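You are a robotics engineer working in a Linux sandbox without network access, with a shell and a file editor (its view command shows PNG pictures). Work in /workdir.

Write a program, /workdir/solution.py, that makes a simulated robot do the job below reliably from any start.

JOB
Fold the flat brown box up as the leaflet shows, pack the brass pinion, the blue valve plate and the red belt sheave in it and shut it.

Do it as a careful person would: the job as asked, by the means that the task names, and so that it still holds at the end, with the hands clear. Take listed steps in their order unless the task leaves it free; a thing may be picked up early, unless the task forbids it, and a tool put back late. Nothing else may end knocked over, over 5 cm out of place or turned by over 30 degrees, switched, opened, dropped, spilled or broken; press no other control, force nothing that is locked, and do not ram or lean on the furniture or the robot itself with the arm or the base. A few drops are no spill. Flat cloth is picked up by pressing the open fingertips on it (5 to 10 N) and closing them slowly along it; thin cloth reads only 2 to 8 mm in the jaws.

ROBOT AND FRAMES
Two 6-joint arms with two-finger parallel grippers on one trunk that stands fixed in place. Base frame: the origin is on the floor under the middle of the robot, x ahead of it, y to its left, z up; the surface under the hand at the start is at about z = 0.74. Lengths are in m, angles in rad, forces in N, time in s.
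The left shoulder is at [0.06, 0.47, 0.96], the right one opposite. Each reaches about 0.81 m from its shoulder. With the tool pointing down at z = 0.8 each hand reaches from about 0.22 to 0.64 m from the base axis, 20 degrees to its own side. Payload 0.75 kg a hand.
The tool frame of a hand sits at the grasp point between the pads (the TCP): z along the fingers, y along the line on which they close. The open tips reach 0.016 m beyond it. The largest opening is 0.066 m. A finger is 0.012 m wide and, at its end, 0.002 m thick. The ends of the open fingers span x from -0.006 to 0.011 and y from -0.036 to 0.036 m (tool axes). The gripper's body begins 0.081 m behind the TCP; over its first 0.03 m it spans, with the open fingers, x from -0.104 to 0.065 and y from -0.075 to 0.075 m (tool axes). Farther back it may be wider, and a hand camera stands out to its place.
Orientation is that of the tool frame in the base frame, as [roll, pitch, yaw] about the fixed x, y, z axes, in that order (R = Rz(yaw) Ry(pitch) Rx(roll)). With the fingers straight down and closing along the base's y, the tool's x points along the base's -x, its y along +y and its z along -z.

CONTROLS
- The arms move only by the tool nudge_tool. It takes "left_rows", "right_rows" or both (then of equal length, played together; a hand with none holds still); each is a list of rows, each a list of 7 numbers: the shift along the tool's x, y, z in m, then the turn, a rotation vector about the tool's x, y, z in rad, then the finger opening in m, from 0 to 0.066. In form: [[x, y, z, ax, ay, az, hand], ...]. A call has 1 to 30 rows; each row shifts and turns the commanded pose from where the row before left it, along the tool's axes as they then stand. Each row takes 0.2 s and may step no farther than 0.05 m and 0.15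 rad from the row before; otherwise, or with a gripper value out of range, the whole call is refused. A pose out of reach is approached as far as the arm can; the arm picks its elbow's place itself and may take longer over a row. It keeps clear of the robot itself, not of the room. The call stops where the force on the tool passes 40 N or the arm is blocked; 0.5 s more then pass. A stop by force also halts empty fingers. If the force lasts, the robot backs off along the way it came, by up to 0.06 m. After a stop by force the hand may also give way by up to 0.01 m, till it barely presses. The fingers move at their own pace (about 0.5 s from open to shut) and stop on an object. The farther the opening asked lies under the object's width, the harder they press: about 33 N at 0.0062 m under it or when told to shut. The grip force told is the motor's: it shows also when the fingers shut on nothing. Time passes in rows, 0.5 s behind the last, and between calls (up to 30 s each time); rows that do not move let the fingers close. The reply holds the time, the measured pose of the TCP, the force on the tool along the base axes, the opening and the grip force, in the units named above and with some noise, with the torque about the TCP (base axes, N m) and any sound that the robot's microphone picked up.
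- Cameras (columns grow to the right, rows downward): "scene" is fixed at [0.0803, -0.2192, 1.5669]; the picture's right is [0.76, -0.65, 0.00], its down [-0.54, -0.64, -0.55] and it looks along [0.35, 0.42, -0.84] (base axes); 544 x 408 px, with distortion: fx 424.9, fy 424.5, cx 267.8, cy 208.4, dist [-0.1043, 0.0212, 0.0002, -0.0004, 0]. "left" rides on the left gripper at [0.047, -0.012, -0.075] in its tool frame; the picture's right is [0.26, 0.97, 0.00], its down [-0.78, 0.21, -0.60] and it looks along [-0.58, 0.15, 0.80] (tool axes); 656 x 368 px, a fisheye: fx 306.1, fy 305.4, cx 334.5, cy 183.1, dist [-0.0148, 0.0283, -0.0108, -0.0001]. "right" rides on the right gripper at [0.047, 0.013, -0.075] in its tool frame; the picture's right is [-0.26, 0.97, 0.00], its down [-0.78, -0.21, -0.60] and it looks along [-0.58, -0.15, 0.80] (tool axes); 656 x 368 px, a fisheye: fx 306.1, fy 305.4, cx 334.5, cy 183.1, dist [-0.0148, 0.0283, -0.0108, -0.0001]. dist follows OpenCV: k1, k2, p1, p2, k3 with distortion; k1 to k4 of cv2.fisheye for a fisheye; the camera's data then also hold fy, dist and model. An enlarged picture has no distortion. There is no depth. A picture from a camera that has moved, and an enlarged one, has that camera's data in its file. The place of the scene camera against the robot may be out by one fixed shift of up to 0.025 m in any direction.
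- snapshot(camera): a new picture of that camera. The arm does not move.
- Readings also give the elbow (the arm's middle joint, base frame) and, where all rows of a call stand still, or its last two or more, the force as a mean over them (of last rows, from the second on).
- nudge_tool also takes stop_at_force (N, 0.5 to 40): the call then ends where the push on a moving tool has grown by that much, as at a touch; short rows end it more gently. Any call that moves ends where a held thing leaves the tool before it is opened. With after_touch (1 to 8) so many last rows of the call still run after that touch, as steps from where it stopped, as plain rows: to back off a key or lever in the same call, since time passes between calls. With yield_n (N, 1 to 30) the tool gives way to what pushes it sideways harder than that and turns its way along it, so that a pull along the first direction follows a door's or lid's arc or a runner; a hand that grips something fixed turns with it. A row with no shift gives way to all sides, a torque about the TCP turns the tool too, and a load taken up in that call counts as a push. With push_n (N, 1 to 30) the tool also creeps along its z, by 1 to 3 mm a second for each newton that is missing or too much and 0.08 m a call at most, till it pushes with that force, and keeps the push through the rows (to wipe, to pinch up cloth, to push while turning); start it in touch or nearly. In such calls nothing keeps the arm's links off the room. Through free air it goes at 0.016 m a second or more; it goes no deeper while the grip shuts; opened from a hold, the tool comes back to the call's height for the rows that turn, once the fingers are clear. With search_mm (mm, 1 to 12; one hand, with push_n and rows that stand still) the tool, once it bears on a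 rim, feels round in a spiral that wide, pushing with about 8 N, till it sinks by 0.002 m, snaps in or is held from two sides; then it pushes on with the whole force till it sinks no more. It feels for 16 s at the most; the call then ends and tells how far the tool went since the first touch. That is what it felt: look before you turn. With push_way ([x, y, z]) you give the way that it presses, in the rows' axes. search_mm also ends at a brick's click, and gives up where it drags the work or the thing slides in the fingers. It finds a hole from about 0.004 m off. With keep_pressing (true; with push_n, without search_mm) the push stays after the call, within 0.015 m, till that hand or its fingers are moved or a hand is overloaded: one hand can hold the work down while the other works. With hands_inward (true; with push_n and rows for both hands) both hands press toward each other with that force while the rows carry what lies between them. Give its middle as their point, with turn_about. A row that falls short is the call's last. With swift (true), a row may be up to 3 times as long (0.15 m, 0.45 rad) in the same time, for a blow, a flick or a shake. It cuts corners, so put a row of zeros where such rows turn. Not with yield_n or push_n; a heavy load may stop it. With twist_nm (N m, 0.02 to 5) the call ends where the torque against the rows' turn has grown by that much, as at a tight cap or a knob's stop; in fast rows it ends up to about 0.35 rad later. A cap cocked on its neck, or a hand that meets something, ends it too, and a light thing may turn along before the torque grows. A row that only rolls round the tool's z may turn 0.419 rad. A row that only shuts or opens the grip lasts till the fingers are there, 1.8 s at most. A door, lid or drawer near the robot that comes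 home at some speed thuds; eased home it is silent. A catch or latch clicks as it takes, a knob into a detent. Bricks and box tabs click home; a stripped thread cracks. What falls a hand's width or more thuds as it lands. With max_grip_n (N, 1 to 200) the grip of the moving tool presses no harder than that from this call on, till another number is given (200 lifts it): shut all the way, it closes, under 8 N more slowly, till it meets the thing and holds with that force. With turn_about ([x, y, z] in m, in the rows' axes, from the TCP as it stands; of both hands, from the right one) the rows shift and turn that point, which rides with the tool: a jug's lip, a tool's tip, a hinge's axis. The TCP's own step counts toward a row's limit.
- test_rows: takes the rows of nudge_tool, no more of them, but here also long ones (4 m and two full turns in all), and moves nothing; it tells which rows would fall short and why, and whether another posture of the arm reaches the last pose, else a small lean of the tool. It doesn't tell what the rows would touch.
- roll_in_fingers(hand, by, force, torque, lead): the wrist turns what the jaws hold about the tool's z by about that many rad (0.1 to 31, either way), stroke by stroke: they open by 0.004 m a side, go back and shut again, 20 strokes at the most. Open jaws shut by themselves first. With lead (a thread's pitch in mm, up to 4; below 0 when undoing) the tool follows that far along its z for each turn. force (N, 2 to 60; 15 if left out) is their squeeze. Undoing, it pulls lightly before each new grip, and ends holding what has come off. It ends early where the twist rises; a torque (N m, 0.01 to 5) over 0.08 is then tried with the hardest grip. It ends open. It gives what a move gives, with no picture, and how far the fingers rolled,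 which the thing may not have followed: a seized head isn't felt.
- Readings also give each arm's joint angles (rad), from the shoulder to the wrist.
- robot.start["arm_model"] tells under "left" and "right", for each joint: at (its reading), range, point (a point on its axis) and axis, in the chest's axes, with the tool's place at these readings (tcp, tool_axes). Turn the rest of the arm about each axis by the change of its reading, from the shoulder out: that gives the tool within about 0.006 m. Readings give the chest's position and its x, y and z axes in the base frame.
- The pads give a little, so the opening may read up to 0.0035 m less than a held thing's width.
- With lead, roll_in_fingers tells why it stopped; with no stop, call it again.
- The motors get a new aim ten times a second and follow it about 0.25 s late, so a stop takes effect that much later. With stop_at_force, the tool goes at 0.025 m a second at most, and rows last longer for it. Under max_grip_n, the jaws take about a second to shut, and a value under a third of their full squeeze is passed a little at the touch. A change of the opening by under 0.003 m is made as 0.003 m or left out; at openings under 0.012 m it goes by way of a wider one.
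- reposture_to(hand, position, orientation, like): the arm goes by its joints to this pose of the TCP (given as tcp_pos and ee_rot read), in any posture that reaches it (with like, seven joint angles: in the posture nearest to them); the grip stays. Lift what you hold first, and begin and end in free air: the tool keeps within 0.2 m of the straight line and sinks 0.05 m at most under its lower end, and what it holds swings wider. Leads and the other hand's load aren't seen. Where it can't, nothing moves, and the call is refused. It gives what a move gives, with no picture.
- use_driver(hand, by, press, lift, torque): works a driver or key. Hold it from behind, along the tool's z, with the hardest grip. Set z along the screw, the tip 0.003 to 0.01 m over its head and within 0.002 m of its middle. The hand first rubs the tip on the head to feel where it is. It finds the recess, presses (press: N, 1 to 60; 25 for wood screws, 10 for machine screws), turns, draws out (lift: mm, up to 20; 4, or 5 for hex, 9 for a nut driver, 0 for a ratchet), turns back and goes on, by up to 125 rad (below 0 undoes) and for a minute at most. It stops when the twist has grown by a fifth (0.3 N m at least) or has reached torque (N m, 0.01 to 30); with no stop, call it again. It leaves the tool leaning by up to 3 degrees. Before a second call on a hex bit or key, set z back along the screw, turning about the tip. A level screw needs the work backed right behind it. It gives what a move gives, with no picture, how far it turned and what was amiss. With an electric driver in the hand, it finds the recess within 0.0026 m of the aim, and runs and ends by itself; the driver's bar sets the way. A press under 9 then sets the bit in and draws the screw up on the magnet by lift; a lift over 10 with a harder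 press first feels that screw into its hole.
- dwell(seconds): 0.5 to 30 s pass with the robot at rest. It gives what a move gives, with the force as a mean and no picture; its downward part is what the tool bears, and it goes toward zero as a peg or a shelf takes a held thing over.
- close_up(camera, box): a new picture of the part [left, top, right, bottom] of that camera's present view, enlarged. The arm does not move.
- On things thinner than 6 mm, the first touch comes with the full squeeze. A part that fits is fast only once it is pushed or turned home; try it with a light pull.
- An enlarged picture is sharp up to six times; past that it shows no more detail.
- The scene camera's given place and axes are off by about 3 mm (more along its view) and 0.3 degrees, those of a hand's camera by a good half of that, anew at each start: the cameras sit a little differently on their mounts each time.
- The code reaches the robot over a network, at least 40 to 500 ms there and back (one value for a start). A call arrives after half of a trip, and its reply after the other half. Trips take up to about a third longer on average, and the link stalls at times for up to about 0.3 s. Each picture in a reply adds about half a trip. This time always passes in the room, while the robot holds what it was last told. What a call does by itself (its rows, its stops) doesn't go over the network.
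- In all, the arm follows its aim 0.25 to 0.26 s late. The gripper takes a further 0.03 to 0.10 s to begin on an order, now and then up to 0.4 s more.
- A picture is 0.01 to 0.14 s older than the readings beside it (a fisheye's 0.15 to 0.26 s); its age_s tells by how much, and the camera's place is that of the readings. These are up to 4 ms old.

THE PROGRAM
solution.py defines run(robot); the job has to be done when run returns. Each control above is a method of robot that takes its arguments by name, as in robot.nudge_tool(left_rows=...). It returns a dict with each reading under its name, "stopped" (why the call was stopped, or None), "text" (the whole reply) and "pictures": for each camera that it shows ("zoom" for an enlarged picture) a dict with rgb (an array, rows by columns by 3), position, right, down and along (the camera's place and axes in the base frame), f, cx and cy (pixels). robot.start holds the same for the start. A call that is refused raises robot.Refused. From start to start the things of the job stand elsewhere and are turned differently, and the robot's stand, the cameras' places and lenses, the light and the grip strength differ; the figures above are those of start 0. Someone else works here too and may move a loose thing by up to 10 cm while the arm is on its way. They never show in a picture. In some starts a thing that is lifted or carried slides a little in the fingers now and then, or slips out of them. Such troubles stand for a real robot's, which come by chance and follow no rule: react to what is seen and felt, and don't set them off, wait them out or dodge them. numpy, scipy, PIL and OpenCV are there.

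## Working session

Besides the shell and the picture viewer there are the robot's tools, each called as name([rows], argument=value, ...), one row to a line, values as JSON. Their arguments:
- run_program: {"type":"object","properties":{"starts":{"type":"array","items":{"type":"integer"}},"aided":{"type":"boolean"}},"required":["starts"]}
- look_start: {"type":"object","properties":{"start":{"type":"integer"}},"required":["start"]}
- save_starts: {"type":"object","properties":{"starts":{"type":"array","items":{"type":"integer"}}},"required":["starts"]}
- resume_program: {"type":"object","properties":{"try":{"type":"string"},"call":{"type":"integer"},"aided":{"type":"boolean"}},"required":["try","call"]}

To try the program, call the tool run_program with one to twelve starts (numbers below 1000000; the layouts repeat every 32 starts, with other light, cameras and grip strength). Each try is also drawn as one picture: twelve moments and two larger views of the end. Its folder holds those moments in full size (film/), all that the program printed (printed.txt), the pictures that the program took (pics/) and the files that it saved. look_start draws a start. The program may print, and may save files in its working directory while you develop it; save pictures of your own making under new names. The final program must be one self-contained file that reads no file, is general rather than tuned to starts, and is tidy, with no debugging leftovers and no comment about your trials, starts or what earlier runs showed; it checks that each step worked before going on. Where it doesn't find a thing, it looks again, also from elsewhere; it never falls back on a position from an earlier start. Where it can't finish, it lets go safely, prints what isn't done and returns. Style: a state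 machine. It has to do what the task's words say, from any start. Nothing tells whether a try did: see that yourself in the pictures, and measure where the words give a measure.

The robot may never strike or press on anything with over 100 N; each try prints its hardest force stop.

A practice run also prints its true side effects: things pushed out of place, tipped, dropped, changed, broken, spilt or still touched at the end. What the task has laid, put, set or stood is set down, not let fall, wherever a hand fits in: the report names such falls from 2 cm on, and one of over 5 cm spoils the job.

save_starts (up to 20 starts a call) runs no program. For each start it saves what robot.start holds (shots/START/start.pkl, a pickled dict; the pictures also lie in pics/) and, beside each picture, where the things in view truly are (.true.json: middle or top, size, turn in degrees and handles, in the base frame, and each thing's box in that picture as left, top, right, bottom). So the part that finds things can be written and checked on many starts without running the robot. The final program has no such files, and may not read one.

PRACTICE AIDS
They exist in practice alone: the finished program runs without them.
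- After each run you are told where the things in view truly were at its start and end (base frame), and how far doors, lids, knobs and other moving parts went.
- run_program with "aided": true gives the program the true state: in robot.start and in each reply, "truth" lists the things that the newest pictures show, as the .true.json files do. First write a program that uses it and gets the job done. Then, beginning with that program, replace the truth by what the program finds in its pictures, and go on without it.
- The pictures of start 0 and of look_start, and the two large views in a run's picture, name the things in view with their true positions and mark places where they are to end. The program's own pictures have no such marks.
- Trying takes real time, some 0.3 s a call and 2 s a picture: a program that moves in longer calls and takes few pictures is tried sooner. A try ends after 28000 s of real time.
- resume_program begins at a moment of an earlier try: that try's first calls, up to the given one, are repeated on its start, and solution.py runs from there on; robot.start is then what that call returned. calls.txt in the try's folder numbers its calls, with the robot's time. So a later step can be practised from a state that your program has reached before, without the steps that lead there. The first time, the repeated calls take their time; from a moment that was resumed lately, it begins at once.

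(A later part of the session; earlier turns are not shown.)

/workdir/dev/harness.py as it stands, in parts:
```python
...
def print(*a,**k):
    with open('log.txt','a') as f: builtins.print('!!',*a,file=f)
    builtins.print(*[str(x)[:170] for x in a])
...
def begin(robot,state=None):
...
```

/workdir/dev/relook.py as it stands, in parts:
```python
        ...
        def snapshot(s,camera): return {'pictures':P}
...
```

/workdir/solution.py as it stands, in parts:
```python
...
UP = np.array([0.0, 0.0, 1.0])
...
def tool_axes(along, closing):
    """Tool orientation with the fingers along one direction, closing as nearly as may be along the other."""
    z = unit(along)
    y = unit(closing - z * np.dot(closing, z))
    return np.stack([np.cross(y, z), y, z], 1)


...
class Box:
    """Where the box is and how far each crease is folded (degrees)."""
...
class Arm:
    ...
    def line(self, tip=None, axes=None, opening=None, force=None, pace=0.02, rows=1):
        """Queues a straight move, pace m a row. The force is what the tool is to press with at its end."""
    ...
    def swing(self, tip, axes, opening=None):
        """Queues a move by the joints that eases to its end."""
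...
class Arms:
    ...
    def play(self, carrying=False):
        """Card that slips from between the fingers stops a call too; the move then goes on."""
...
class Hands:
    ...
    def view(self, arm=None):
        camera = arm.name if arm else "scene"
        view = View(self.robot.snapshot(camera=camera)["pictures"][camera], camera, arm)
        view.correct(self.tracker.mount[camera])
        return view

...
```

run_program(starts=[16,17,18,19,20,21,22,23,24,25])

```text
start 16: the program ran to its end; ended at 678 s after 300 calls; force stops 0; side effects: none; picture: runs/103_start16/film.png
truly, at the start (base frame, m): flat brown box middle [0.34, 0.076, 0.741], turned -7.0 degrees; brass pinion middle [0.262, -0.119, 0.749], turned -23.0 degrees; flat brown box inside top [0.34, 0.077, 0.743], turned -7.0 degrees; blue valve plate middle [0.597, -0.048, 0.749], turned -10.0 degrees; red belt sheave middle [0.447, -0.126, 0.749], turned 150.0 degrees; flat brown box back wall middle [0.352, 0.174, 0.741], turned to -0.0 degrees (shut 90.0, open 0.0); flat brown box right back ear middle [0.465, 0.159, 0.741], turned to 0.0 degrees (shut 90.0, open 0.0); flat brown box lid middle [0.364, 0.267, 0.741], turned to 0.0 degrees (shut 90.0, open 0.0); flat brown box right side middle [0.453, 0.061, 0.741], turned to 0.0 degrees (shut 90.0, open 0.0); flat brown box right lid wing middle [0.468, 0.257, 0.741], turned to 0.0 degrees (shut 90.0, open 0.0); flat brown box left back ear middle [0.239, 0.188, 0.741], turned to 0.0 degrees (shut 90.0, open 0.0); flat brown box left side middle [0.227, 0.09, 0.741], turned to 0.0 degrees (shut 90.0, open 0.0); flat brown box left lid wing middle [0.261, 0.283, 0.741], turned to 0.0 degrees (shut 90.0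, open 0.0); flat brown box front wall middle [0.327, -0.023, 0.741], turned to -0.0 degrees (shut 90.0, open 0.0); flat brown box lid flap middle [0.376, 0.356, 0.741], turned to 0.0 degrees (shut 90.0, open 0.0); flat brown box right front ear middle [0.44, -0.04, 0.741], turned to -0.0 degrees (shut 90.0, open 0.0)
truly, at the end (base frame, m): flat brown box middle [0.397, -0.017, 0.741], turned 0.0 degrees; flat brown box wall top middle [0.397, -0.09, 0.786], turned to 90.8 degrees (shut 90.0, open 0.0); flat brown box front wall middle [0.397, -0.093, 0.764], turned to 89.3 degrees (shut 90.0, open 0.0); flat brown box inner wall middle [0.397, -0.086, 0.764], turned to 88.3 degrees (shut 90.0, open 0.0); flat brown box lid flap middle [0.397, -0.082, 0.767], turned to 86.3 degrees (shut 90.0, open 0.0); flat brown box lid middle [0.397, -0.009, 0.786], turned to 93.3 degrees (shut 90.0, open 0.0); flat brown box left lid wing middle [0.311, -0.012, 0.769], turned to 94.7 degrees (shut 90.0, open 0.0); flat brown box left side middle [0.305, -0.017, 0.764], turned to 89.7 degrees (shut 90.0, open 0.0); flat brown box right side middle [0.488, -0.016, 0.764], turned to 91.3 degrees (shut 90.0, open 0.0); flat brown box back wall middle [0.397, 0.061, 0.764], turned to 87.3 degrees (shut 90.0, open 0.0); leaflet middle [0.723, 0.226, 0.873], turned -97.0 degrees
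truly, parts that move: flat brown box back wall turns from 90 (shut) to 0 (open) degrees: -0 at the start, -0.2 to 90.6 on the way, 87.3 at the end; flat brown box right back ear turns from 90 (shut) to 0 (open) degrees: 0 at the start, -32.8 to 125.8 on the way, 93.1 at the end; flat brown box lid turns from 90 (shut) to 0 (open) degrees: 0 at the start, -0.1 to 93.3 on the way, 93.3 at the end; flat brown box right side turns from 90 (shut) to 0 (open) degrees: 0 at the start, 0 to 148.2 on the way, 91.3 at the end; flat brown box right lid wing turns from 90 (shut) to 0 (open) degrees: 0 at the start, 0 to 166.2 on the way, 95.7 at the end; flat brown box left back ear turns from 90 (shut) to 0 (open) degrees: 0 at the start, -37.1 to 139.6 on the way, 89.4 at the end; flat brown box left side turns from 90 (shut) to 0 (open) degrees: 0 at the start, 0 to 149 on the way, 89.7 at the end; flat brown box left lid wing turns from 90 (shut) to 0 (open) degrees: 0 at the start, 0 to 165.4 on the way, 94.7 at the end
The box is folded, packed and shut.

start 17: the program ran to its end; ended at 622 s after 298 calls; force stops 0; side effects: none; picture: runs/103_start17/film.png
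truly, at the start (base frame, m): flat brown box middle [0.374, 0.183, 0.741], turned 10.0 degrees; brass pinion middle [0.337, -0.101, 0.749], turned 7.0 degrees; flat brown box inside top [0.374, 0.184, 0.743], turned 10.0 degrees; blue valve plate middle [0.471, -0.109, 0.749], turned -64.0 degrees; red belt sheave middle [0.348, -0.195, 0.749], turned 54.0 degrees; flat brown box left side middle [0.261, 0.163, 0.741], turned to 0.0 degrees (shut 90.0, open 0.0); flat brown box front wall middle [0.391, 0.085, 0.741], turned to -0.0 degrees (shut 90.0, open 0.0); flat brown box left front ear middle [0.279, 0.063, 0.741], turned to -0.0 degrees (shut 90.0, open 0.0); flat brown box wall top middle [0.395, 0.059, 0.741], turned to -0.0 degrees (shut 90.0, open 0.0); flat brown box inner wall middle [0.4, 0.034, 0.741], turned to 0.0 degrees (shut 90.0, open 0.0); flat brown box back wall middle [0.357, 0.28, 0.741], turned to -0.0 degrees (shut 90.0, open 0.0); flat brown box left back ear middle [0.245, 0.26, 0.741], turned to 0.0 degrees (shut 90.0, open 0.0); flat brown box right side middle [0.486, 0.202, 0.741], turned to 0.0 degrees (shut 90.0, open 0.0); flat brown box right front ear middle [0.504, 0.102, 0.741], turned to -0.0 degrees (shut 90.0, open 0.0); flat brown box right back ear middle [0.469, 0.299, 0.741], turned to 0.0 degrees (shut 90.0, open 0.0); flat brown box lid middle [0.341, 0.373, 0.741], turned to 0.0 degrees (shut 90.0, open 0.0)
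truly, at the end (base frame, m): flat brown box wall top middle [0.396, -0.092, 0.787], turned to 89.8 degrees (shut 90.0, open 0.0); flat brown box front wall middle [0.396, -0.095, 0.764], turned to 89.3 degrees (shut 90.0, open 0.0); flat brown box inner wall middle [0.396, -0.088, 0.764], turned to 89.3 degrees (shut 90.0, open 0.0); flat brown box lid flap middle [0.396, -0.083, 0.766], turned to 86.2 degrees (shut 90.0, open 0.0); flat brown box lid middle [0.396, -0.011, 0.786], turned to 93.4 degrees (shut 90.0, open 0.0); flat brown box left lid wing middle [0.31, -0.013, 0.768], turned to 93.6 degrees (shut 90.0, open 0.0); flat brown box left side middle [0.304, -0.018, 0.764], turned to 90.0 degrees (shut 90.0, open 0.0); flat brown box right side middle [0.487, -0.018, 0.764], turned to 91.4 degrees (shut 90.0, open 0.0); flat brown box back wall middle [0.396, 0.06, 0.764], turned to 87.4 degrees (shut 90.0, open 0.0); flat brown box left back ear middle [0.33, 0.055, 0.764], turned to 89.9 degrees (shut 90.0, open 0.0); leaflet middle [0.716, 0.25, 0.873], turned -70.0 degrees
truly, parts that move: flat brown box left side turns from 90 (shut) to 0 (open) degrees: 0 at the start, 0 to 148.6 on the way, 90 at the end; flat brown box front wall turns from 90 (shut) to 0 (open) degrees: -0 at the start, -0 to 89.8 on the way, 89.3 at the end; flat brown box left front ear turns from 90 (shut) to 0 (open) degrees: -0 at the start, -35.2 to 130 on the way, 89.6 at the end; flat brown box wall top turns from 90 (shut) to 0 (open) degrees: -0 at the start, -0.1 to 96.5 on the way, 89.8 at the end; flat brown box inner wall turns from 90 (shut) to 0 (open) degrees: 0 at the start, 0 to 108.6 on the way, 89.3 at the end; flat brown box back wall turns from 90 (shut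) to 0 (open) degrees: -0 at the start, -0 to 90.6 on the way, 87.4 at the end; flat brown box left back ear turns from 90 (shut) to 0 (open) degrees: 0 at the start, -35.1 to 142.6 on the way, 89.9 at the end; flat brown box right side turns from 90 (shut) to 0 (open) degrees: 0 at the start, 0 to 150.9 on the way, 91.4 at the end
The box is folded, packed and shut.

start 18: the program ran to its end; ended at 704 s after 298 calls; force stops 0; side effects: none; picture: runs/103_start18/film.png
truly, at the start (base frame, m): flat brown box middle [0.481, 0.188, 0.741], turned -6.0 degrees; brass pinion middle [0.546, -0.025, 0.749], turned -138.0 degrees; flat brown box inside top [0.482, 0.19, 0.743], turned -6.0 degrees; blue valve plate middle [0.349, -0.235, 0.749], turned -127.0 degrees; red belt sheave middle [0.471, -0.199, 0.749], turned 176.0 degrees; flat brown box left side middle [0.368, 0.2, 0.741], turned to 0.0 degrees (shut 90.0, open 0.0); flat brown box left back ear middle [0.379, 0.298, 0.741], turned to 0.0 degrees (shut 90.0, open 0.0); flat brown box left front ear middle [0.357, 0.099, 0.741], turned to -0.0 degrees (shut 90.0, open 0.0); flat brown box back wall middle [0.492, 0.287, 0.741], turned to -0.0 degrees (shut 90.0, open 0.0); flat brown box front wall middle [0.471, 0.089, 0.741], turned to -0.0 degrees (shut 90.0, open 0.0); flat brown box wall top middle [0.468, 0.064, 0.741], turned to -0.0 degrees (shut 90.0, open 0.0); flat brown box left lid wing middle [0.399, 0.394, 0.741], turned to 0.0 degrees (shut 90.0, open 0.0); flat brown box inner wall middle [0.465, 0.038, 0.741], turned to 0.0 degrees (shut 90.0, open 0.0); flat brown box lid middle [0.502, 0.38, 0.741], turned to 0.0 degrees (shut 90.0, open 0.0); flat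 brown box right side middle [0.595, 0.176, 0.741], turned to 0.0 degrees (shut 90.0, open 0.0); flat brown box right back ear middle [0.605, 0.274, 0.741], turned to 0.0 degrees (shut 90.0, open 0.0)
truly, at the end (base frame, m): flat brown box middle [0.402, -0.017, 0.741], turned 0.0 degrees; flat brown box wall top middle [0.401, -0.09, 0.787], turned to 87.7 degrees (shut 90.0, open 0.0); flat brown box front wall middle [0.401, -0.094, 0.764], turned to 89.3 degrees (shut 90.0, open 0.0); flat brown box lid flap middle [0.401, -0.082, 0.769], turned to 87.0 degrees (shut 90.0, open 0.0); flat brown box inner wall middle [0.401, -0.086, 0.765], turned to 91.4 degrees (shut 90.0, open 0.0); flat brown box lid middle [0.402, -0.01, 0.787], turned to 92.5 degrees (shut 90.0, open 0.0); flat brown box left lid wing middle [0.317, -0.012, 0.77], turned to 95.4 degrees (shut 90.0, open 0.0); flat brown box left side middle [0.31, -0.016, 0.764], turned to 89.7 degrees (shut 90.0, open 0.0); flat brown box right lid wing middle [0.487, -0.013, 0.77], turned to 96.7 degrees (shut 90.0, open 0.0); flat brown box right side middle [0.494, -0.017, 0.764], turned to 89.6 degrees (shut 90.0, open 0.0); flat brown box back wall middle [0.402, 0.061, 0.764], turned to 87.2 degrees (shut 90.0, open 0.0); flat brown box left back ear middle [0.336, 0.057, 0.764], turned to 89.4 degrees (shut 90.0, open 0.0); leaflet middle [0.732, 0.162, 0.873], turned -99.0 degrees
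truly, parts that move: flat brown box left side turns from 90 (shut) to 0 (open) degrees: 0 at the start, 0 to 148.9 on the way, 89.7 at the end; flat brown box left back ear turns from 90 (shut) to 0 (open) degrees: 0 at the start, -36.9 to 140.5 on the way, 89.4 at the end; flat brown box left front ear turns from 90 (shut) to 0 (open) degrees: -0 at the start, -37 to 141.4 on the way, 89.6 at the end; flat brown box back wall turns from 90 (shut) to 0 (open) degrees: -0 at the start, -0 to 90.6 on the way, 87.2 at the end; flat brown box front wall turns from 90 (shut) to 0 (open) degrees: -0 at the start, -0 to 89.5 on the way, 89.3 at the end; flat brown box wall top turns from 90 (shut) to 0 (open) degrees: -0 at the start, -0.1 to 98 on the way, 87.7 at the end; flat brown box left lid wing turns from 90 (shut) to 0 (open) degrees: 0 at the start, 0 to 165.7 on the way, 95.4 at the end; flat brown box inner wall turns from 90 (shut) to 0 (open) degrees: 0 at the start, -0.5 to 104.5 on the way, 91.4 at the end
The box is folded, packed and shut.

start 19: the program ran to its end; ended at 686 s after 311 calls; force stops 0; side effects: none; picture: runs/103_start19/film.png
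truly, at the start (base frame, m): flat brown box middle [0.411, 0.187, 0.741], turned -3.0 degrees; brass pinion middle [0.419, -0.052, 0.749], turned -142.0 degrees; flat brown box inside top [0.411, 0.189, 0.743], turned -3.0 degrees; blue valve plate middle [0.505, -0.053, 0.749], turned -42.0 degrees; red belt sheave middle [0.612, -0.159, 0.749], turned 105.0 degrees; flat brown box back wall middle [0.416, 0.286, 0.741], turned to -0.0 degrees (shut 90.0, open 0.0); flat brown box inner wall middle [0.403, 0.037, 0.741], turned to 0.0 degrees (shut 90.0, open 0.0); flat brown box left back ear middle [0.302, 0.292, 0.741], turned to 0.0 degrees (shut 90.0, open 0.0); flat brown box left side middle [0.297, 0.193, 0.741], turned to 0.0 degrees (shut 90.0, open 0.0); flat brown box wall top middle [0.404, 0.062, 0.741], turned to -0.0 degrees (shut 90.0, open 0.0); flat brown box lid middle [0.421, 0.38, 0.741], turned to 0.0 degrees (shut 90.0, open 0.0); flat brown box right back ear middle [0.53, 0.28, 0.741], turned to 0.0 degrees (shut 90.0, open 0.0); flat brown box right side middle [0.525, 0.181, 0.741], turned to 0.0 degrees (shut 90.0, open 0.0); flat brown box front wall middle [0.406, 0.088, 0.741], turned to -0.0 degrees (shut 90.0, open 0.0); flat brown box left lid wing middle [0.317, 0.389, 0.741], turned to 0.0 degrees (shut 90.0, open 0.0); flat brown box left front ear middle [0.292, 0.092, 0.741], turned to -0.0 degrees (shut 90.0, open 0.0)
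truly, at the end (base frame, m): flat brown box middle [0.397, -0.013, 0.741], turned 0.0 degrees; flat brown box wall top middle [0.397, -0.087, 0.787], turned to 85.2 degrees (shut 90.0, open 0.0); flat brown box front wall middle [0.397, -0.09, 0.764], turned to 89.4 degrees (shut 90.0, open 0.0); flat brown box lid flap middle [0.397, -0.079, 0.769], turned to 87.1 degrees (shut 90.0, open 0.0); flat brown box inner wall middle [0.397, -0.083, 0.765], turned to 93.8 degrees (shut 90.0, open 0.0); flat brown box lid middle [0.397, -0.006, 0.787], turned to 92.3 degrees (shut 90.0, open 0.0); flat brown box left lid wing middle [0.312, -0.009, 0.77], turned to 95.4 degrees (shut 90.0, open 0.0); flat brown box left side middle [0.306, -0.013, 0.764], turned to 90.8 degrees (shut 90.0, open 0.0); flat brown box right side middle [0.488, -0.013, 0.764], turned to 91.0 degrees (shut 90.0, open 0.0); flat brown box back wall middle [0.397, 0.064, 0.764], turned to 87.2 degrees (shut 90.0, open 0.0); leaflet middle [0.734, 0.172, 0.873], turned -108.0 degrees
truly, parts that move: flat brown box back wall turns from 90 (shut) to 0 (open) degrees: -0 at the start, -0.1 to 90.6 on the way, 87.2 at the end; flat brown box inner wall turns from 90 (shut) to 0 (open) degrees: 0 at the start, -0.5 to 102.4 on the way, 93.8 at the end; flat brown box left back ear turns from 90 (shut) to 0 (open) degrees: 0 at the start, -35.8 to 140.5 on the way, 89.4 at the end; flat brown box left side turns from 90 (shut) to 0 (open) degrees: 0 at the start, 0 to 148.7 on the way, 90.8 at the end; flat brown box wall top turns from 90 (shut) to 0 (open) degrees: -0 at the start, -0.1 to 98.4 on the way, 85.2 at the end; flat brown box lid turns from 90 (shut) to 0 (open) degrees: 0 at the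 start, -0.1 to 92.3 on the way, 92.3 at the end; flat brown box right back ear turns from 90 (shut) to 0 (open) degrees: 0 at the start, -47.3 to 121.7 on the way, 93.5 at the end; flat brown box right side turns from 90 (shut) to 0 (open) degrees: 0 at the start, 0 to 152 on the way, 91 at the end
The box is folded, packed and shut.

start 20: the program ran to its end; ended at 612 s after 314 calls; force stops 0; side effects: none; picture: runs/103_start20/film.png
truly, at the start (base frame, m): flat brown box middle [0.386, 0.183, 0.741], turned -9.0 degrees; brass pinion middle [0.226, -0.136, 0.749], turned 80.0 degrees; flat brown box inside top [0.386, 0.185, 0.743], turned -9.0 degrees; blue valve plate middle [0.467, -0.103, 0.749], turned 178.0 degrees; red belt sheave middle [0.307, -0.099, 0.749], turned -169.0 degrees; flat brown box front wall middle [0.37, 0.085, 0.741], turned to -0.0 degrees (shut 90.0, open 0.0); flat brown box left side middle [0.273, 0.2, 0.741], turned to 0.0 degrees (shut 90.0, open 0.0); flat brown box left front ear middle [0.257, 0.1, 0.741], turned to -0.0 degrees (shut 90.0, open 0.0); flat brown box inner wall middle [0.363, 0.034, 0.741], turned to 0.0 degrees (shut 90.0, open 0.0); flat brown box wall top middle [0.367, 0.059, 0.741], turned to -0.0 degrees (shut 90.0, open 0.0); flat brown box back wall middle [0.401, 0.281, 0.741], turned to -0.0 degrees (shut 90.0, open 0.0); flat brown box right front ear middle [0.483, 0.065, 0.741], turned to -0.0 degrees (shut 90.0, open 0.0); flat brown box left back ear middle [0.288, 0.298, 0.741], turned to 0.0 degrees (shut 90.0, open 0.0); flat brown box right side middle [0.498, 0.166, 0.741], turned to 0.0 degrees (shut 90.0, open 0.0); flat brown box right back ear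 middle [0.513, 0.263, 0.741], turned to 0.0 degrees (shut 90.0, open 0.0); flat brown box lid middle [0.415, 0.374, 0.741], turned to 0.0 degrees (shut 90.0, open 0.0)
truly, at the end (base frame, m): flat brown box middle [0.395, -0.02, 0.741], turned 0.0 degrees; flat brown box wall top middle [0.394, -0.094, 0.787], turned to 88.2 degrees (shut 90.0, open 0.0); flat brown box front wall middle [0.394, -0.097, 0.764], turned to 89.3 degrees (shut 90.0, open 0.0); flat brown box lid flap middle [0.394, -0.085, 0.769], turned to 86.9 degrees (shut 90.0, open 0.0); flat brown box inner wall middle [0.394, -0.09, 0.765], turned to 90.9 degrees (shut 90.0, open 0.0); flat brown box lid middle [0.395, -0.013, 0.787], turned to 92.6 degrees (shut 90.0, open 0.0); flat brown box left lid wing middle [0.309, -0.015, 0.77], turned to 95.0 degrees (shut 90.0, open 0.0); flat brown box left side middle [0.303, -0.02, 0.764], turned to 89.1 degrees (shut 90.0, open 0.0); flat brown box right side middle [0.486, -0.02, 0.764], turned to 90.9 degrees (shut 90.0, open 0.0); flat brown box back wall middle [0.395, 0.058, 0.764], turned to 87.2 degrees (shut 90.0, open 0.0); leaflet middle [0.729, 0.211, 0.873], turned -94.0 degrees
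truly, parts that move: flat brown box front wall turns from 90 (shut) to 0 (open) degrees: -0 at the start, -0 to 89.9 on the way, 89.3 at the end; flat brown box left side turns from 90 (shut) to 0 (open) degrees: 0 at the start, 0 to 148 on the way, 89.1 at the end; flat brown box left front ear turns from 90 (shut) to 0 (open) degrees: -0 at the start, -33.6 to 129.7 on the way, 89.6 at the end; flat brown box inner wall turns from 90 (shut) to 0 (open) degrees: 0 at the start, 0 to 108 on the way, 90.9 at the end; flat brown box wall top turns from 90 (shut) to 0 (open) degrees: -0 at the start, -0.1 to 88.2 on the way, 88.2 at the end; flat brown box back wall turns from 90 (shut) to 0 (open) degrees: -0 at the start, -0.2 to 90.6 on the way, 87.2 at the end; flat brown box right front ear turns from 90 (shut) to 0 (open) degrees: -0 at the start, -34.4 to 135.1 on the way, 89.6 at the end; flat brown box left back ear turns from 90 (shut) to 0 (open) degrees: 0 at the start, -33.6 to 139.7 on the way, 89.3 at the end
The box is folded, packed and shut.

start 21: the program ran to its end; ended at 663 s after 339 calls; force stops 0; side effects: none; picture: runs/103_start21/film.png
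truly, at the start (base frame, m): flat brown box middle [0.391, 0.177, 0.741], turned -13.0 degrees; brass pinion middle [0.413, -0.061, 0.749], turned 31.0 degrees; flat brown box inside top [0.392, 0.178, 0.743], turned -13.0 degrees; blue valve plate middle [0.354, -0.166, 0.749], turned 100.0 degrees; red belt sheave middle [0.648, -0.086, 0.749], turned 0.0 degrees; flat brown box left side middle [0.28, 0.202, 0.741], turned to 0.0 degrees (shut 90.0, open 0.0); flat brown box back wall middle [0.413, 0.274, 0.741], turned to -0.0 degrees (shut 90.0, open 0.0); flat brown box front wall middle [0.369, 0.08, 0.741], turned to -0.0 degrees (shut 90.0, open 0.0); flat brown box wall top middle [0.364, 0.055, 0.741], turned to -0.0 degrees (shut 90.0, open 0.0); flat brown box right side middle [0.503, 0.152, 0.741], turned to 0.0 degrees (shut 90.0, open 0.0); flat brown box left back ear middle [0.302, 0.298, 0.741], turned to 0.0 degrees (shut 90.0, open 0.0); flat brown box inner wall middle [0.358, 0.03, 0.741], turned to 0.0 degrees (shut 90.0, open 0.0); flat brown box left front ear middle [0.258, 0.102, 0.741], turned to -0.0 degrees (shut 90.0, open 0.0); flat brown box right back ear middle [0.524, 0.248, 0.741], turned to 0.0 degrees (shut 90.0, open 0.0); flat brown box right front ear middle [0.48, 0.052, 0.741], turned to -0.0 degrees (shut 90.0, open 0.0); flat brown box lid middle [0.434, 0.365, 0.741], turned to 0.0 degrees (shut 90.0, open 0.0)
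truly, at the end (base frame, m): flat brown box middle [0.394, -0.015, 0.741], turned -1.0 degrees; flat brown box wall top middle [0.392, -0.088, 0.787], turned to 87.0 degrees (shut 90.0, open 0.0); flat brown box front wall middle [0.392, -0.092, 0.764], turned to 89.3 degrees (shut 90.0, open 0.0); flat brown box lid flap middle [0.393, -0.08, 0.769], turned to 86.9 degrees (shut 90.0, open 0.0); flat brown box inner wall middle [0.392, -0.084, 0.765], turned to 92.1 degrees (shut 90.0, open 0.0); flat brown box lid middle [0.394, -0.008, 0.787], turned to 92.6 degrees (shut 90.0, open 0.0); flat brown box left lid wing middle [0.308, -0.009, 0.77], turned to 93.5 degrees (shut 90.0, open 0.0); flat brown box left side middle [0.302, -0.013, 0.764], turned to 89.8 degrees (shut 90.0, open 0.0); flat brown box right side middle [0.485, -0.016, 0.764], turned to 89.8 degrees (shut 90.0, open 0.0); flat brown box back wall middle [0.395, 0.063, 0.764], turned to 87.2 degrees (shut 90.0, open 0.0); leaflet middle [0.737, 0.347, 0.873], turned -89.0 degrees
truly, parts that move: flat brown box left side turns from 90 (shut) to 0 (open) degrees: 0 at the start, 0 to 148.8 on the way, 89.8 at the end; flat brown box back wall turns from 90 (shut) to 0 (open) degrees: -0 at the start, -0.2 to 90.6 on the way, 87.2 at the end; flat brown box front wall turns from 90 (shut) to 0 (open) degrees: -0 at the start, -0 to 89.8 on the way, 89.3 at the end; flat brown box wall top turns from 90 (shut) to 0 (open) degrees: -0 at the start, -0.1 to 93 on the way, 87 at the end; flat brown box right side turns from 90 (shut) to 0 (open) degrees: 0 at the start, 0 to 150 on the way, 89.8 at the end; flat brown box left back ear turns from 90 (shut) to 0 (open) degrees: 0 at the start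, -36.7 to 130.1 on the way, 89.6 at the end; flat brown box inner wall turns from 90 (shut) to 0 (open) degrees: 0 at the start, -0.3 to 108.6 on the way, 92.1 at the end; flat brown box left front ear turns from 90 (shut) to 0 (open) degrees: -0 at the start, -36.8 to 141.9 on the way, 89.6 at the end
Trying to put the parts aside: a move was cut short: right hand out of reach, approached as far as the arm can: row 17 (row 17: the arm can't take that pose from this posture; short by 0.003 m and 0.017 rad)
Trying to put the parts aside: a move was cut short: right hand out of reach, approached as far as the arm can: row 19 (row 19: the arm can't take that pose from this posture; short by 0.004 m and 0.017 rad)
The box is folded, packed and shut.

start 22: the program ran to its end; ended at 626 s after 311 calls; force stops 0; side effects: none; picture: runs/103_start22/film.png
truly, at the start (base frame, m): flat brown box middle [0.406, 0.016, 0.741], turned 33.0 degrees; brass pinion middle [0.528, -0.201, 0.749], turned -115.0 degrees; flat brown box inside top [0.405, 0.017, 0.743], turned 33.0 degrees; blue valve plate middle [0.609, -0.194, 0.749], turned 90.0 degrees; red belt sheave middle [0.344, -0.203, 0.749], turned -76.0 degrees; flat brown box back wall middle [0.352, 0.099, 0.741], turned to -0.0 degrees (shut 90.0, open 0.0); flat brown box lid middle [0.3, 0.178, 0.741], turned to -0.0 degrees (shut 90.0, open 0.0); flat brown box left back ear middle [0.257, 0.036, 0.741], turned to 0.0 degrees (shut 90.0, open 0.0); flat brown box right back ear middle [0.447, 0.161, 0.741], turned to 0.0 degrees (shut 90.0, open 0.0); flat brown box left lid wing middle [0.212, 0.123, 0.741], turned to 0.0 degrees (shut 90.0, open 0.0); flat brown box left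 side middle [0.31, -0.046, 0.741], turned to 0.0 degrees (shut 90.0, open 0.0); flat brown box right lid wing middle [0.386, 0.237, 0.741], turned to 0.0 degrees (shut 90.0, open 0.0); flat brown box right side middle [0.502, 0.078, 0.741], turned to 0.0 degrees (shut 90.0, open 0.0); flat brown box lid flap middle [0.251, 0.253, 0.741], turned to 0.0 degrees (shut 90.0, open 0.0); flat brown box left front ear middle [0.366, -0.132, 0.741], turned to -0.0 degrees (shut 90.0, open 0.0); flat brown box front wall middle [0.46, -0.067, 0.741], turned to -0.0 degrees (shut 90.0, open 0.0)
truly, at the end (base frame, m): flat brown box middle [0.396, -0.012, 0.741], turned 0.0 degrees; flat brown box wall top middle [0.395, -0.086, 0.787], turned to 89.3 degrees (shut 90.0, open 0.0); flat brown box front wall middle [0.395, -0.089, 0.764], turned to 89.3 degrees (shut 90.0, open 0.0); flat brown box inner wall middle [0.395, -0.082, 0.764], turned to 89.8 degrees (shut 90.0, open 0.0); flat brown box lid flap middle [0.395, -0.077, 0.767], turned to 86.3 degrees (shut 90.0, open 0.0); flat brown box lid middle [0.396, -0.005, 0.786], turned to 93.2 degrees (shut 90.0, open 0.0); flat brown box left lid wing middle [0.31, -0.007, 0.769], turned to 94.0 degrees (shut 90.0, open 0.0); flat brown box left side middle [0.304, -0.012, 0.764], turned to 90.4 degrees (shut 90.0, open 0.0); flat brown box right lid wing middle [0.481, -0.008, 0.769], turned to 94.6 degrees (shut 90.0, open 0.0); flat brown box right side middle [0.487, -0.012, 0.764], turned to 91.1 degrees (shut 90.0, open 0.0); flat brown box back wall middle [0.396, 0.066, 0.764], turned to 87.2 degrees (shut 90.0, open 0.0)
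truly, parts that move: flat brown box back wall turns from 90 (shut) to 0 (open) degrees: -0 at the start, -0.3 to 90.6 on the way, 87.2 at the end; flat brown box lid turns from 90 (shut) to 0 (open) degrees: -0 at the start, -0.1 to 93.2 on the way, 93.2 at the end; flat brown box left back ear turns from 90 (shut) to 0 (open) degrees: 0 at the start, -38.6 to 129.4 on the way, 89.4 at the end; flat brown box right back ear turns from 90 (shut) to 0 (open) degrees: 0 at the start, -32.5 to 129.3 on the way, 93.4 at the end; flat brown box left lid wing turns from 90 (shut) to 0 (open) degrees: 0 at the start, 0 to 163.4 on the way, 94 at the end; flat brown box left side turns from 90 (shut) to 0 (open) degrees: 0 at the start, 0 to 149.3 on the way, 90.4 at the end; flat brown box right lid wing turns from 90 (shut) to 0 (open) degrees: 0 at the start, 0 to 168.7 on the way, 94.6 at the end; flat brown box right side turns from 90 (shut) to 0 (open) degrees: 0 at the start, 0 to 148.1 on the way, 91.1 at the end
The box is folded, packed and shut.

start 23: the program ran to its end; ended at 637 s after 312 calls; force stops 0; side effects: none; picture: runs/103_start23/film.png
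truly, at the start (base frame, m): flat brown box middle [0.467, 0.205, 0.741], turned 9.0 degrees; brass pinion middle [0.579, -0.119, 0.749], turned 6.0 degrees; flat brown box inside top [0.467, 0.206, 0.743], turned 9.0 degrees; blue valve plate middle [0.469, -0.115, 0.749], turned 179.0 degrees; red belt sheave middle [0.327, -0.078, 0.749], turned -12.0 degrees; flat brown box left side middle [0.354, 0.187, 0.741], turned to 0.0 degrees (shut 90.0, open 0.0); flat brown box left front ear middle [0.37, 0.086, 0.741], turned to -0.0 degrees (shut 90.0, open 0.0); flat brown box left back ear middle [0.339, 0.284, 0.741], turned to 0.0 degrees (shut 90.0, open 0.0); flat brown box front wall middle [0.482, 0.106, 0.741], turned to -0.0 degrees (shut 90.0, open 0.0); flat brown box wall top middle [0.486, 0.081, 0.741], turned to -0.0 degrees (shut 90.0, open 0.0); flat brown box inner wall middle [0.49, 0.056, 0.741], turned to 0.0 degrees (shut 90.0, open 0.0); flat brown box back wall middle [0.451, 0.303, 0.741], turned to -0.0 degrees (shut 90.0, open 0.0); flat brown box left lid wing middle [0.333, 0.382, 0.741], turned to 0.0 degrees (shut 90.0, open 0.0); flat brown box right side middle [0.58, 0.222, 0.741], turned to 0.0 degrees (shut 90.0, open 0.0); flat brown box lid middle [0.436, 0.395, 0.741], turned to 0.0 degrees (shut 90.0, open 0.0); flat brown box right front ear middle [0.595, 0.122, 0.741], turned to -0.0 degrees (shut 90.0, open 0.0)
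truly, at the end (base frame, m): flat brown box middle [0.396, -0.013, 0.741], turned 0.0 degrees; flat brown box wall top middle [0.395, -0.086, 0.787], turned to 81.3 degrees (shut 90.0, open 0.0); flat brown box front wall middle [0.395, -0.089, 0.764], turned to 89.4 degrees (shut 90.0, open 0.0); flat brown box lid flap middle [0.395, -0.078, 0.77], turned to 87.6 degrees (shut 90.0, open 0.0); flat brown box inner wall middle [0.395, -0.082, 0.765], turned to 97.7 degrees (shut 90.0, open 0.0); flat brown box lid middle [0.396, -0.006, 0.788], turned to 91.9 degrees (shut 90.0, open 0.0); flat brown box left lid wing middle [0.31, -0.008, 0.771], turned to 93.7 degrees (shut 90.0, open 0.0); flat brown box left side middle [0.304, -0.012, 0.764], turned to 89.0 degrees (shut 90.0, open 0.0); flat brown box right side middle [0.487, -0.013, 0.764], turned to 90.8 degrees (shut 90.0, open 0.0); flat brown box back wall middle [0.396, 0.065, 0.764], turned to 87.3 degrees (shut 90.0, open 0.0); flat brown box left back ear middle [0.33, 0.061, 0.764], turned to 89.5 degrees (shut 90.0, open 0.0); leaflet middle [0.775, 0.19, 0.873], turned -89.0 degrees
truly, parts that move: flat brown box left side turns from 90 (shut) to 0 (open) degrees: 0 at the start, 0 to 148.7 on the way, 89 at the end; flat brown box left front ear turns from 90 (shut) to 0 (open) degrees: -0 at the start, -35.9 to 140.8 on the way, 89.6 at the end; flat brown box left back ear turns from 90 (shut) to 0 (open) degrees: 0 at the start, -35.8 to 129.7 on the way, 89.5 at the end; flat brown box front wall turns from 90 (shut) to 0 (open) degrees: -0 at the start, -0 to 89.7 on the way, 89.4 at the end; flat brown box wall top turns from 90 (shut) to 0 (open) degrees: -0 at the start, -0.1 to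 82.3 on the way, 81.3 at the end; flat brown box inner wall turns from 90 (shut) to 0 (open) degrees: 0 at the start, 0 to 100.4 on the way, 97.7 at the end; flat brown box back wall turns from 90 (shut) to 0 (open) degrees: -0 at the start, -0.3 to 90.6 on the way, 87.3 at the end; flat brown box left lid wing turns from 90 (shut) to 0 (open) degrees: 0 at the start, 0 to 162 on the way, 93.7 at the end
The box is folded, packed and shut.

start 24: the program ran to its end; ended at 629 s after 308 calls; force stops 0; side effects: none; picture: runs/103_start24/film.png
truly, at the start (base frame, m): flat brown box middle [0.449, 0.104, 0.741], turned 5.0 degrees; brass pinion middle [0.519, -0.194, 0.749], turned -149.0 degrees; flat brown box inside top [0.449, 0.105, 0.743], turned 5.0 degrees; blue valve plate middle [0.428, -0.156, 0.749], turned -5.0 degrees; red belt sheave middle [0.604, -0.146, 0.749], turned 140.0 degrees; flat brown box left side middle [0.336, 0.094, 0.741], turned to 0.0 degrees (shut 90.0, open 0.0); flat brown box left back ear middle [0.328, 0.193, 0.741], turned to 0.0 degrees (shut 90.0, open 0.0); flat brown box inner wall middle [0.462, -0.046, 0.741], turned to 0.0 degrees (shut 90.0, open 0.0); flat brown box left front ear middle [0.344, -0.007, 0.741], turned to -0.0 degrees (shut 90.0, open 0.0); flat brown box wall top middle [0.46, -0.021, 0.741], turned to -0.0 degrees (shut 90.0, open 0.0); flat brown box back wall middle [0.441, 0.203, 0.741], turned to -0.0 degrees (shut 90.0, open 0.0); flat brown box front wall middle [0.458, 0.005, 0.741], turned to -0.0 degrees (shut 90.0, open 0.0); flat brown box left lid wing middle [0.329, 0.291, 0.741], turned to 0.0 degrees (shut 90.0, open 0.0); flat brown box lid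 middle [0.433, 0.296, 0.741], turned to 0.0 degrees (shut 90.0, open 0.0); flat brown box right side middle [0.563, 0.113, 0.741], turned to 0.0 degrees (shut 90.0, open 0.0); flat brown box right back ear middle [0.555, 0.212, 0.741], turned to 0.0 degrees (shut 90.0, open 0.0)
truly, at the end (base frame, m): flat brown box middle [0.391, -0.015, 0.741], turned 0.0 degrees; flat brown box wall top middle [0.391, -0.089, 0.787], turned to 85.4 degrees (shut 90.0, open 0.0); flat brown box front wall middle [0.391, -0.092, 0.764], turned to 89.4 degrees (shut 90.0, open 0.0); flat brown box lid flap middle [0.391, -0.08, 0.769], turned to 86.9 degrees (shut 90.0, open 0.0); flat brown box inner wall middle [0.391, -0.085, 0.765], turned to 93.7 degrees (shut 90.0, open 0.0); flat brown box lid middle [0.391, -0.008, 0.787], turned to 92.6 degrees (shut 90.0, open 0.0); flat brown box left lid wing middle [0.306, -0.01, 0.77], turned to 96.7 degrees (shut 90.0, open 0.0); flat brown box left side middle [0.3, -0.014, 0.764], turned to 89.4 degrees (shut 90.0, open 0.0); flat brown box right side middle [0.482, -0.016, 0.764], turned to 91.2 degrees (shut 90.0, open 0.0); flat brown box back wall middle [0.392, 0.063, 0.764], turned to 87.3 degrees (shut 90.0, open 0.0); flat brown box left back ear middle [0.326, 0.059, 0.764], turned to 89.4 degrees (shut 90.0, open 0.0)
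truly, parts that move: flat brown box left side turns from 90 (shut) to 0 (open) degrees: 0 at the start, 0 to 148.1 on the way, 89.4 at the end; flat brown box left back ear turns from 90 (shut) to 0 (open) degrees: 0 at the start, -33.6 to 130 on the way, 89.4 at the end; flat brown box inner wall turns from 90 (shut) to 0 (open) degrees: 0 at the start, 0 to 108.9 on the way, 93.7 at the end; flat brown box left front ear turns from 90 (shut) to 0 (open) degrees: -0 at the start, -33.7 to 133 on the way, 89.6 at the end; flat brown box wall top turns from 90 (shut) to 0 (open) degrees: -0 at the start, -0.1 to 98 on the way, 85.4 at the end; flat brown box back wall turns from 90 (shut) to 0 (open) degrees: -0 at the start, -0.1 to 90.6 on the way, 87.3 at the end; flat brown box front wall turns from 90 (shut) to 0 (open) degrees: -0 at the start, -0 to 89.8 on the way, 89.4 at the end; flat brown box left lid wing turns from 90 (shut) to 0 (open) degrees: 0 at the start, 0 to 167.2 on the way, 96.7 at the end
The box is folded, packed and shut.

start 25: the program ran to its end; ended at 274 s after 223 calls; force stops 0; side effects: none; picture: runs/103_start25/film.png
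truly, at the start (base frame, m): flat brown box middle [0.437, 0.119, 0.741], turned -173.0 degrees; brass pinion middle [0.566, -0.262, 0.749], turned 81.0 degrees; flat brown box inside top [0.437, 0.117, 0.743], turned -173.0 degrees; blue valve plate middle [0.346, -0.183, 0.749], turned -91.0 degrees; red belt sheave middle [0.445, -0.294, 0.749], turned 108.0 degrees; flat brown box right side middle [0.324, 0.105, 0.741], turned to 0.0 degrees (shut 90.0, open 0.0); flat brown box right front ear middle [0.311, 0.206, 0.741], turned to -0.0 degrees (shut 90.0, open 0.0); flat brown box right back ear middle [0.336, 0.007, 0.741], turned to 0.0 degrees (shut 90.0, open 0.0); flat brown box front wall middle [0.425, 0.217, 0.741], turned to -0.0 degrees (shut 90.0, open 0.0); flat brown box wall top middle [0.422, 0.243, 0.741], turned to -0.0 degrees (shut 90.0, open 0.0); flat brown box back wall middle [0.45, 0.02, 0.741], turned to -0.0 degrees (shut 90.0, open 0.0); flat brown box right lid wing middle [0.358, -0.089, 0.741], turned to 0.0 degrees (shut 90.0, open 0.0); flat brown box lid flap middle [0.472, -0.162, 0.741], turned to 0.0 degrees (shut 90.0, open 0.0); flat brown box inner wall middle [0.418, 0.268, 0.741], turned to 0.0 degrees (shut 90.0, open 0.0); flat brown box lid middle [0.461, -0.073, 0.741], turned to 0.0 degrees (shut 90.0, open 0.0); flat brown box left side middle [0.55, 0.133, 0.741], turned to 0.0 degrees (shut 90.0, open 0.0)
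truly, at the end (base frame, m): flat brown box middle [0.386, 0.093, 0.742], turned -175.0 degrees; brass pinion middle [0.566, -0.262, 0.749], turned 81.0 degrees; flat brown box inside top [0.386, 0.091, 0.743], turned -175.0 degrees; blue valve plate middle [0.317, -0.234, 0.749], turned -138.0 degrees; red belt sheave middle [0.445, -0.294, 0.749], turned 108.0 degrees; flat brown box lid flap middle [0.412, -0.188, 0.742], turned to 0.1 degrees (shut 90.0, open 0.0); flat brown box inner wall middle [0.372, 0.243, 0.742], turned to -0.0 degrees (shut 90.0, open 0.0); flat brown box lid middle [0.404, -0.099, 0.741], turned to 0.0 degrees (shut 90.0, open 0.0); flat brown box wall top middle [0.374, 0.218, 0.742], turned to -0.0 degrees (shut 90.0, open 0.0); flat brown box right lid wing middle [0.301, -0.112, 0.742], turned to 0.1 degrees (shut 90.0, open 0.0); flat brown box front wall middle [0.376, 0.192, 0.742], turned to 0.0 degrees (shut 90.0, open 0.0); flat brown box left lid wing middle [0.508, -0.092, 0.742], turned to 0.1 degrees (shut 90.0, open 0.0); flat brown box left front ear middle [0.49, 0.205, 0.742], turned to 0.0 degrees (shut 90.0, open 0.0); flat brown box right front ear middle [0.263, 0.184, 0.742], turned to 0.0 degrees (shut 90.0, open 0.0); flat brown box back wall middle [0.395, -0.006, 0.742], turned to -0.0 degrees (shut 90.0, open 0.0); flat brown box right back ear middle [0.282, -0.016, 0.742], turned to 0.0 degrees (shut 90.0, open 0.0)
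truly, parts that move: flat brown box right side turns from 90 (shut) to 0 (open) degrees: 0 at the start, 0 to 0 on the way, 0 at the end; flat brown box right front ear turns from 90 (shut) to 0 (open) degrees: -0 at the start, -0 to -0 on the way, 0 at the end; flat brown box right back ear turns from 90 (shut) to 0 (open) degrees: 0 at the start, 0 to 0 on the way, 0 at the end; flat brown box front wall turns from 90 (shut) to 0 (open) degrees: -0 at the start, -0 to -0 on the way, 0 at the end; flat brown box wall top turns from 90 (shut) to 0 (open) degrees: -0 at the start, -0 to -0 on the way, -0 at the end; flat brown box back wall turns from 90 (shut) to 0 (open) degrees: -0 at the start, -0 to -0 on the way, -0 at the end; flat brown box right lid wing turns from 90 (shut) to 0 (open) degrees: 0 at the start, 0 to 0.1 on the way, 0.1 at the end; flat brown box lid flap turns from 90 (shut) to 0 (open) degrees: 0 at the start, 0 to 0.1 on the way, 0.1 at the end
Trying to slide the box into reach: the box does not slide into place
Trying to slide the box into reach: the box does not slide into place
Trying to slide the box into reach: the box does not slide into place
Trying to slide the box into reach: the box does not slide into place
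Not done: slide the box into reach, fold up the far side, fold up the near side, turn in the back ears, turn in the front ears, roll the front wall over the ears, raise the back wall, pack the three parts, fold the lid's far wing, fold the lid's near wing, fold the lid's flap, shut the lid
```

View /workdir/runs/103_start25/film.png

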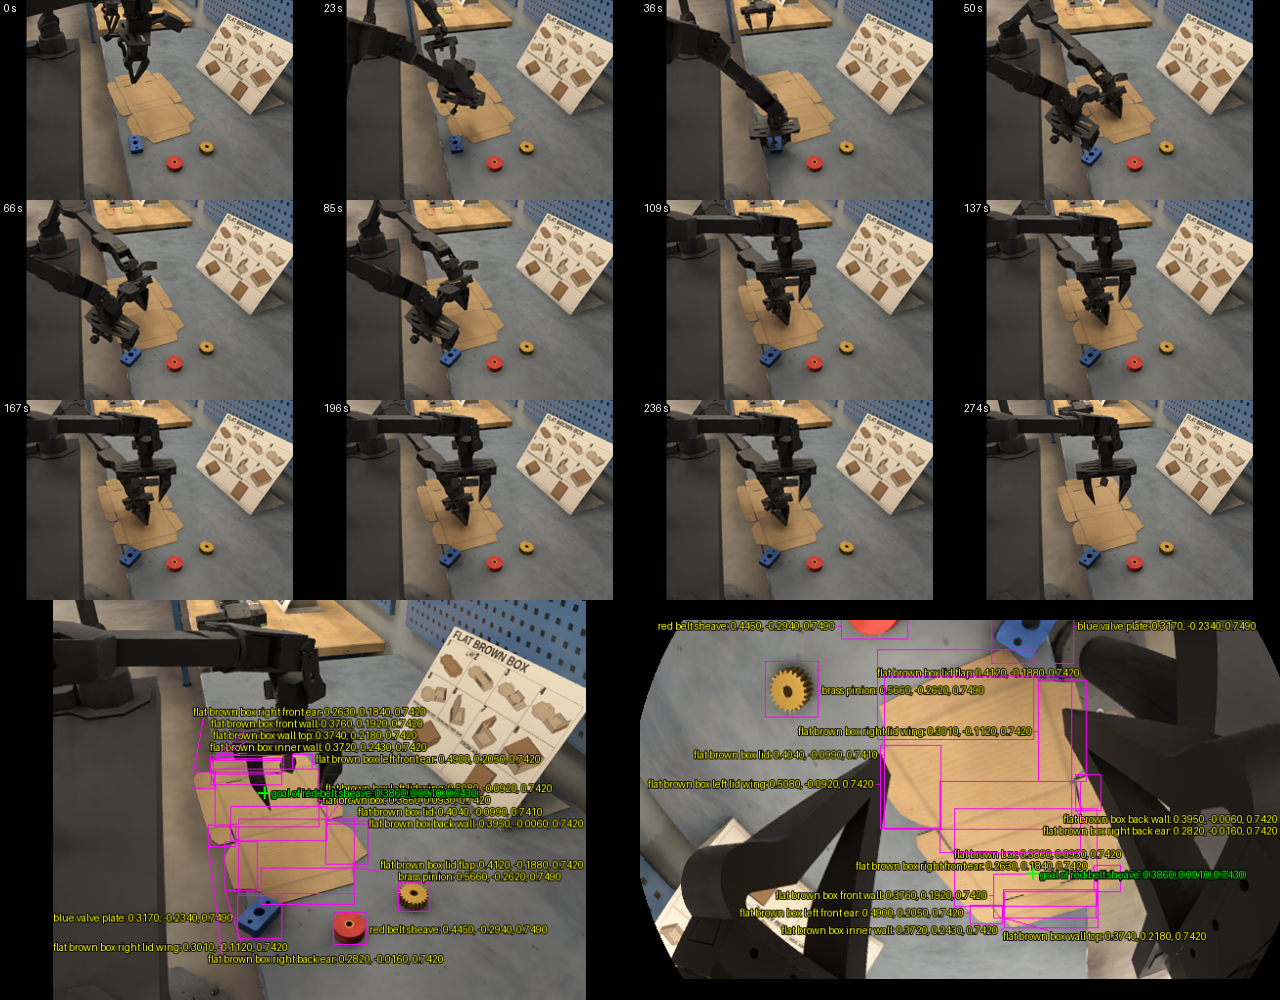

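View /workdir/runs/103_start21/film.png

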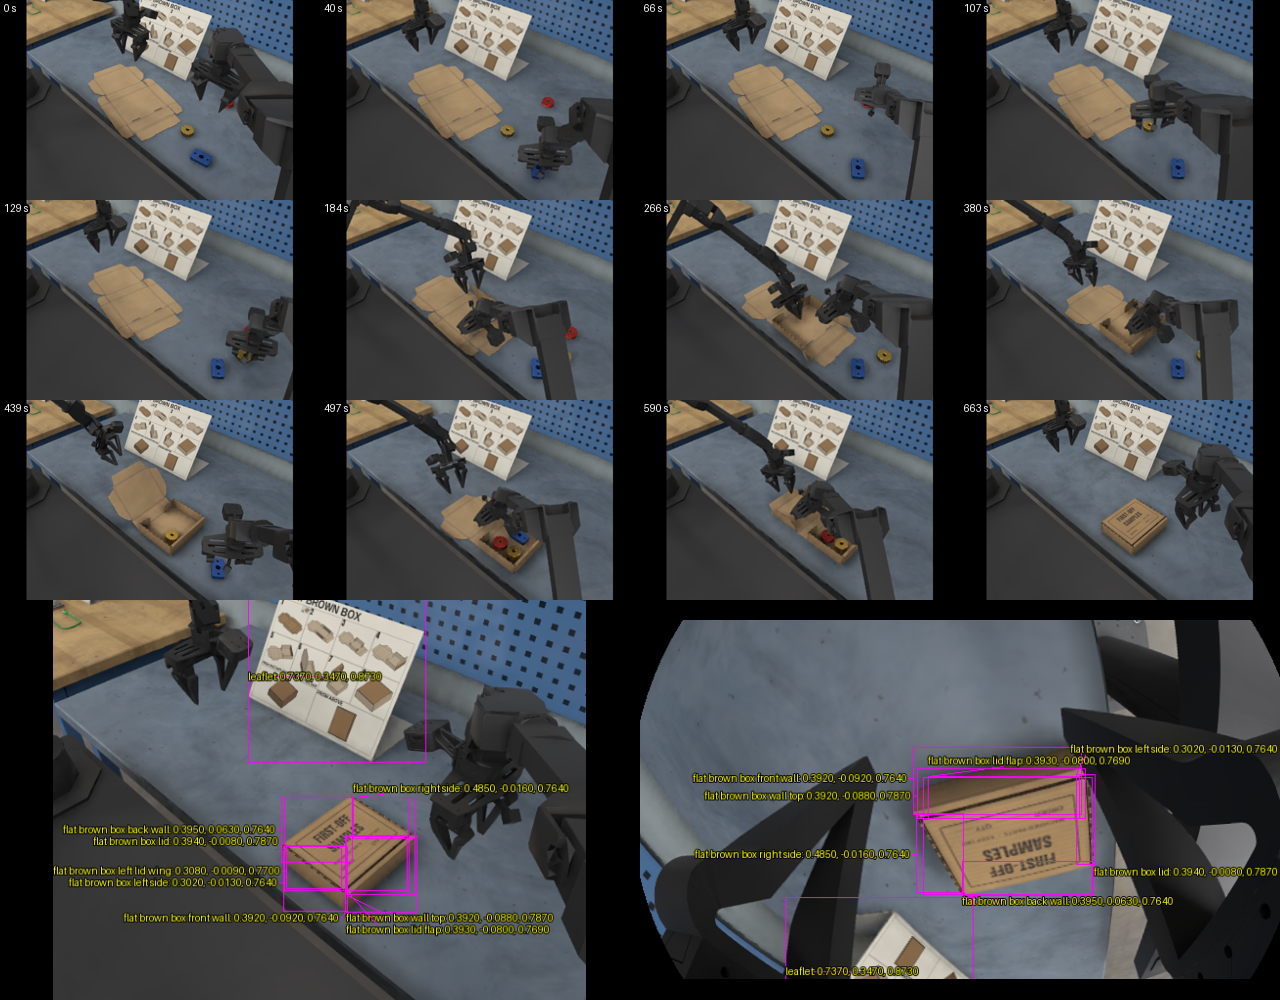

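```bash
cd /workdir; cp solution.py dev/old/c12/solution_final.py; dev/mk <<'E'
def run(robot):
    j=begin(robot); j.tracker.box=Box(0.437,0.119,np.radians(-173)); out=[]
    for tip,along,closing in (((0.36,-0.12,0.79),(-0.5,0.1,-1),(0,-1,0)),((0.45,-0.05,0.88),(0.1,0.1,-1),(-0.7,0.7,0))):
        ax=tool_axes(np.array(along),np.array(closing,float))
        try: j.right.swing(np.array(tip)+0.1*UP,ax); j.right.line(np.array(tip)); j.arms.play()
        except Trouble as t: print(t)
        v=j.view(j.right); out.append(v.picture); cv2.imwrite(f'p{len(out)}.png',np.asarray(v.picture['rgb'])[...,::-1])
        for t in j.robot._r.snapshot(camera='scene').get('truth',[]):
            if 'box' not in str(t.get('name')) and len(out)==1: log(t)
    pickle.dump(out,open('p.pkl','wb'))
E
```

```text
(no output)
```

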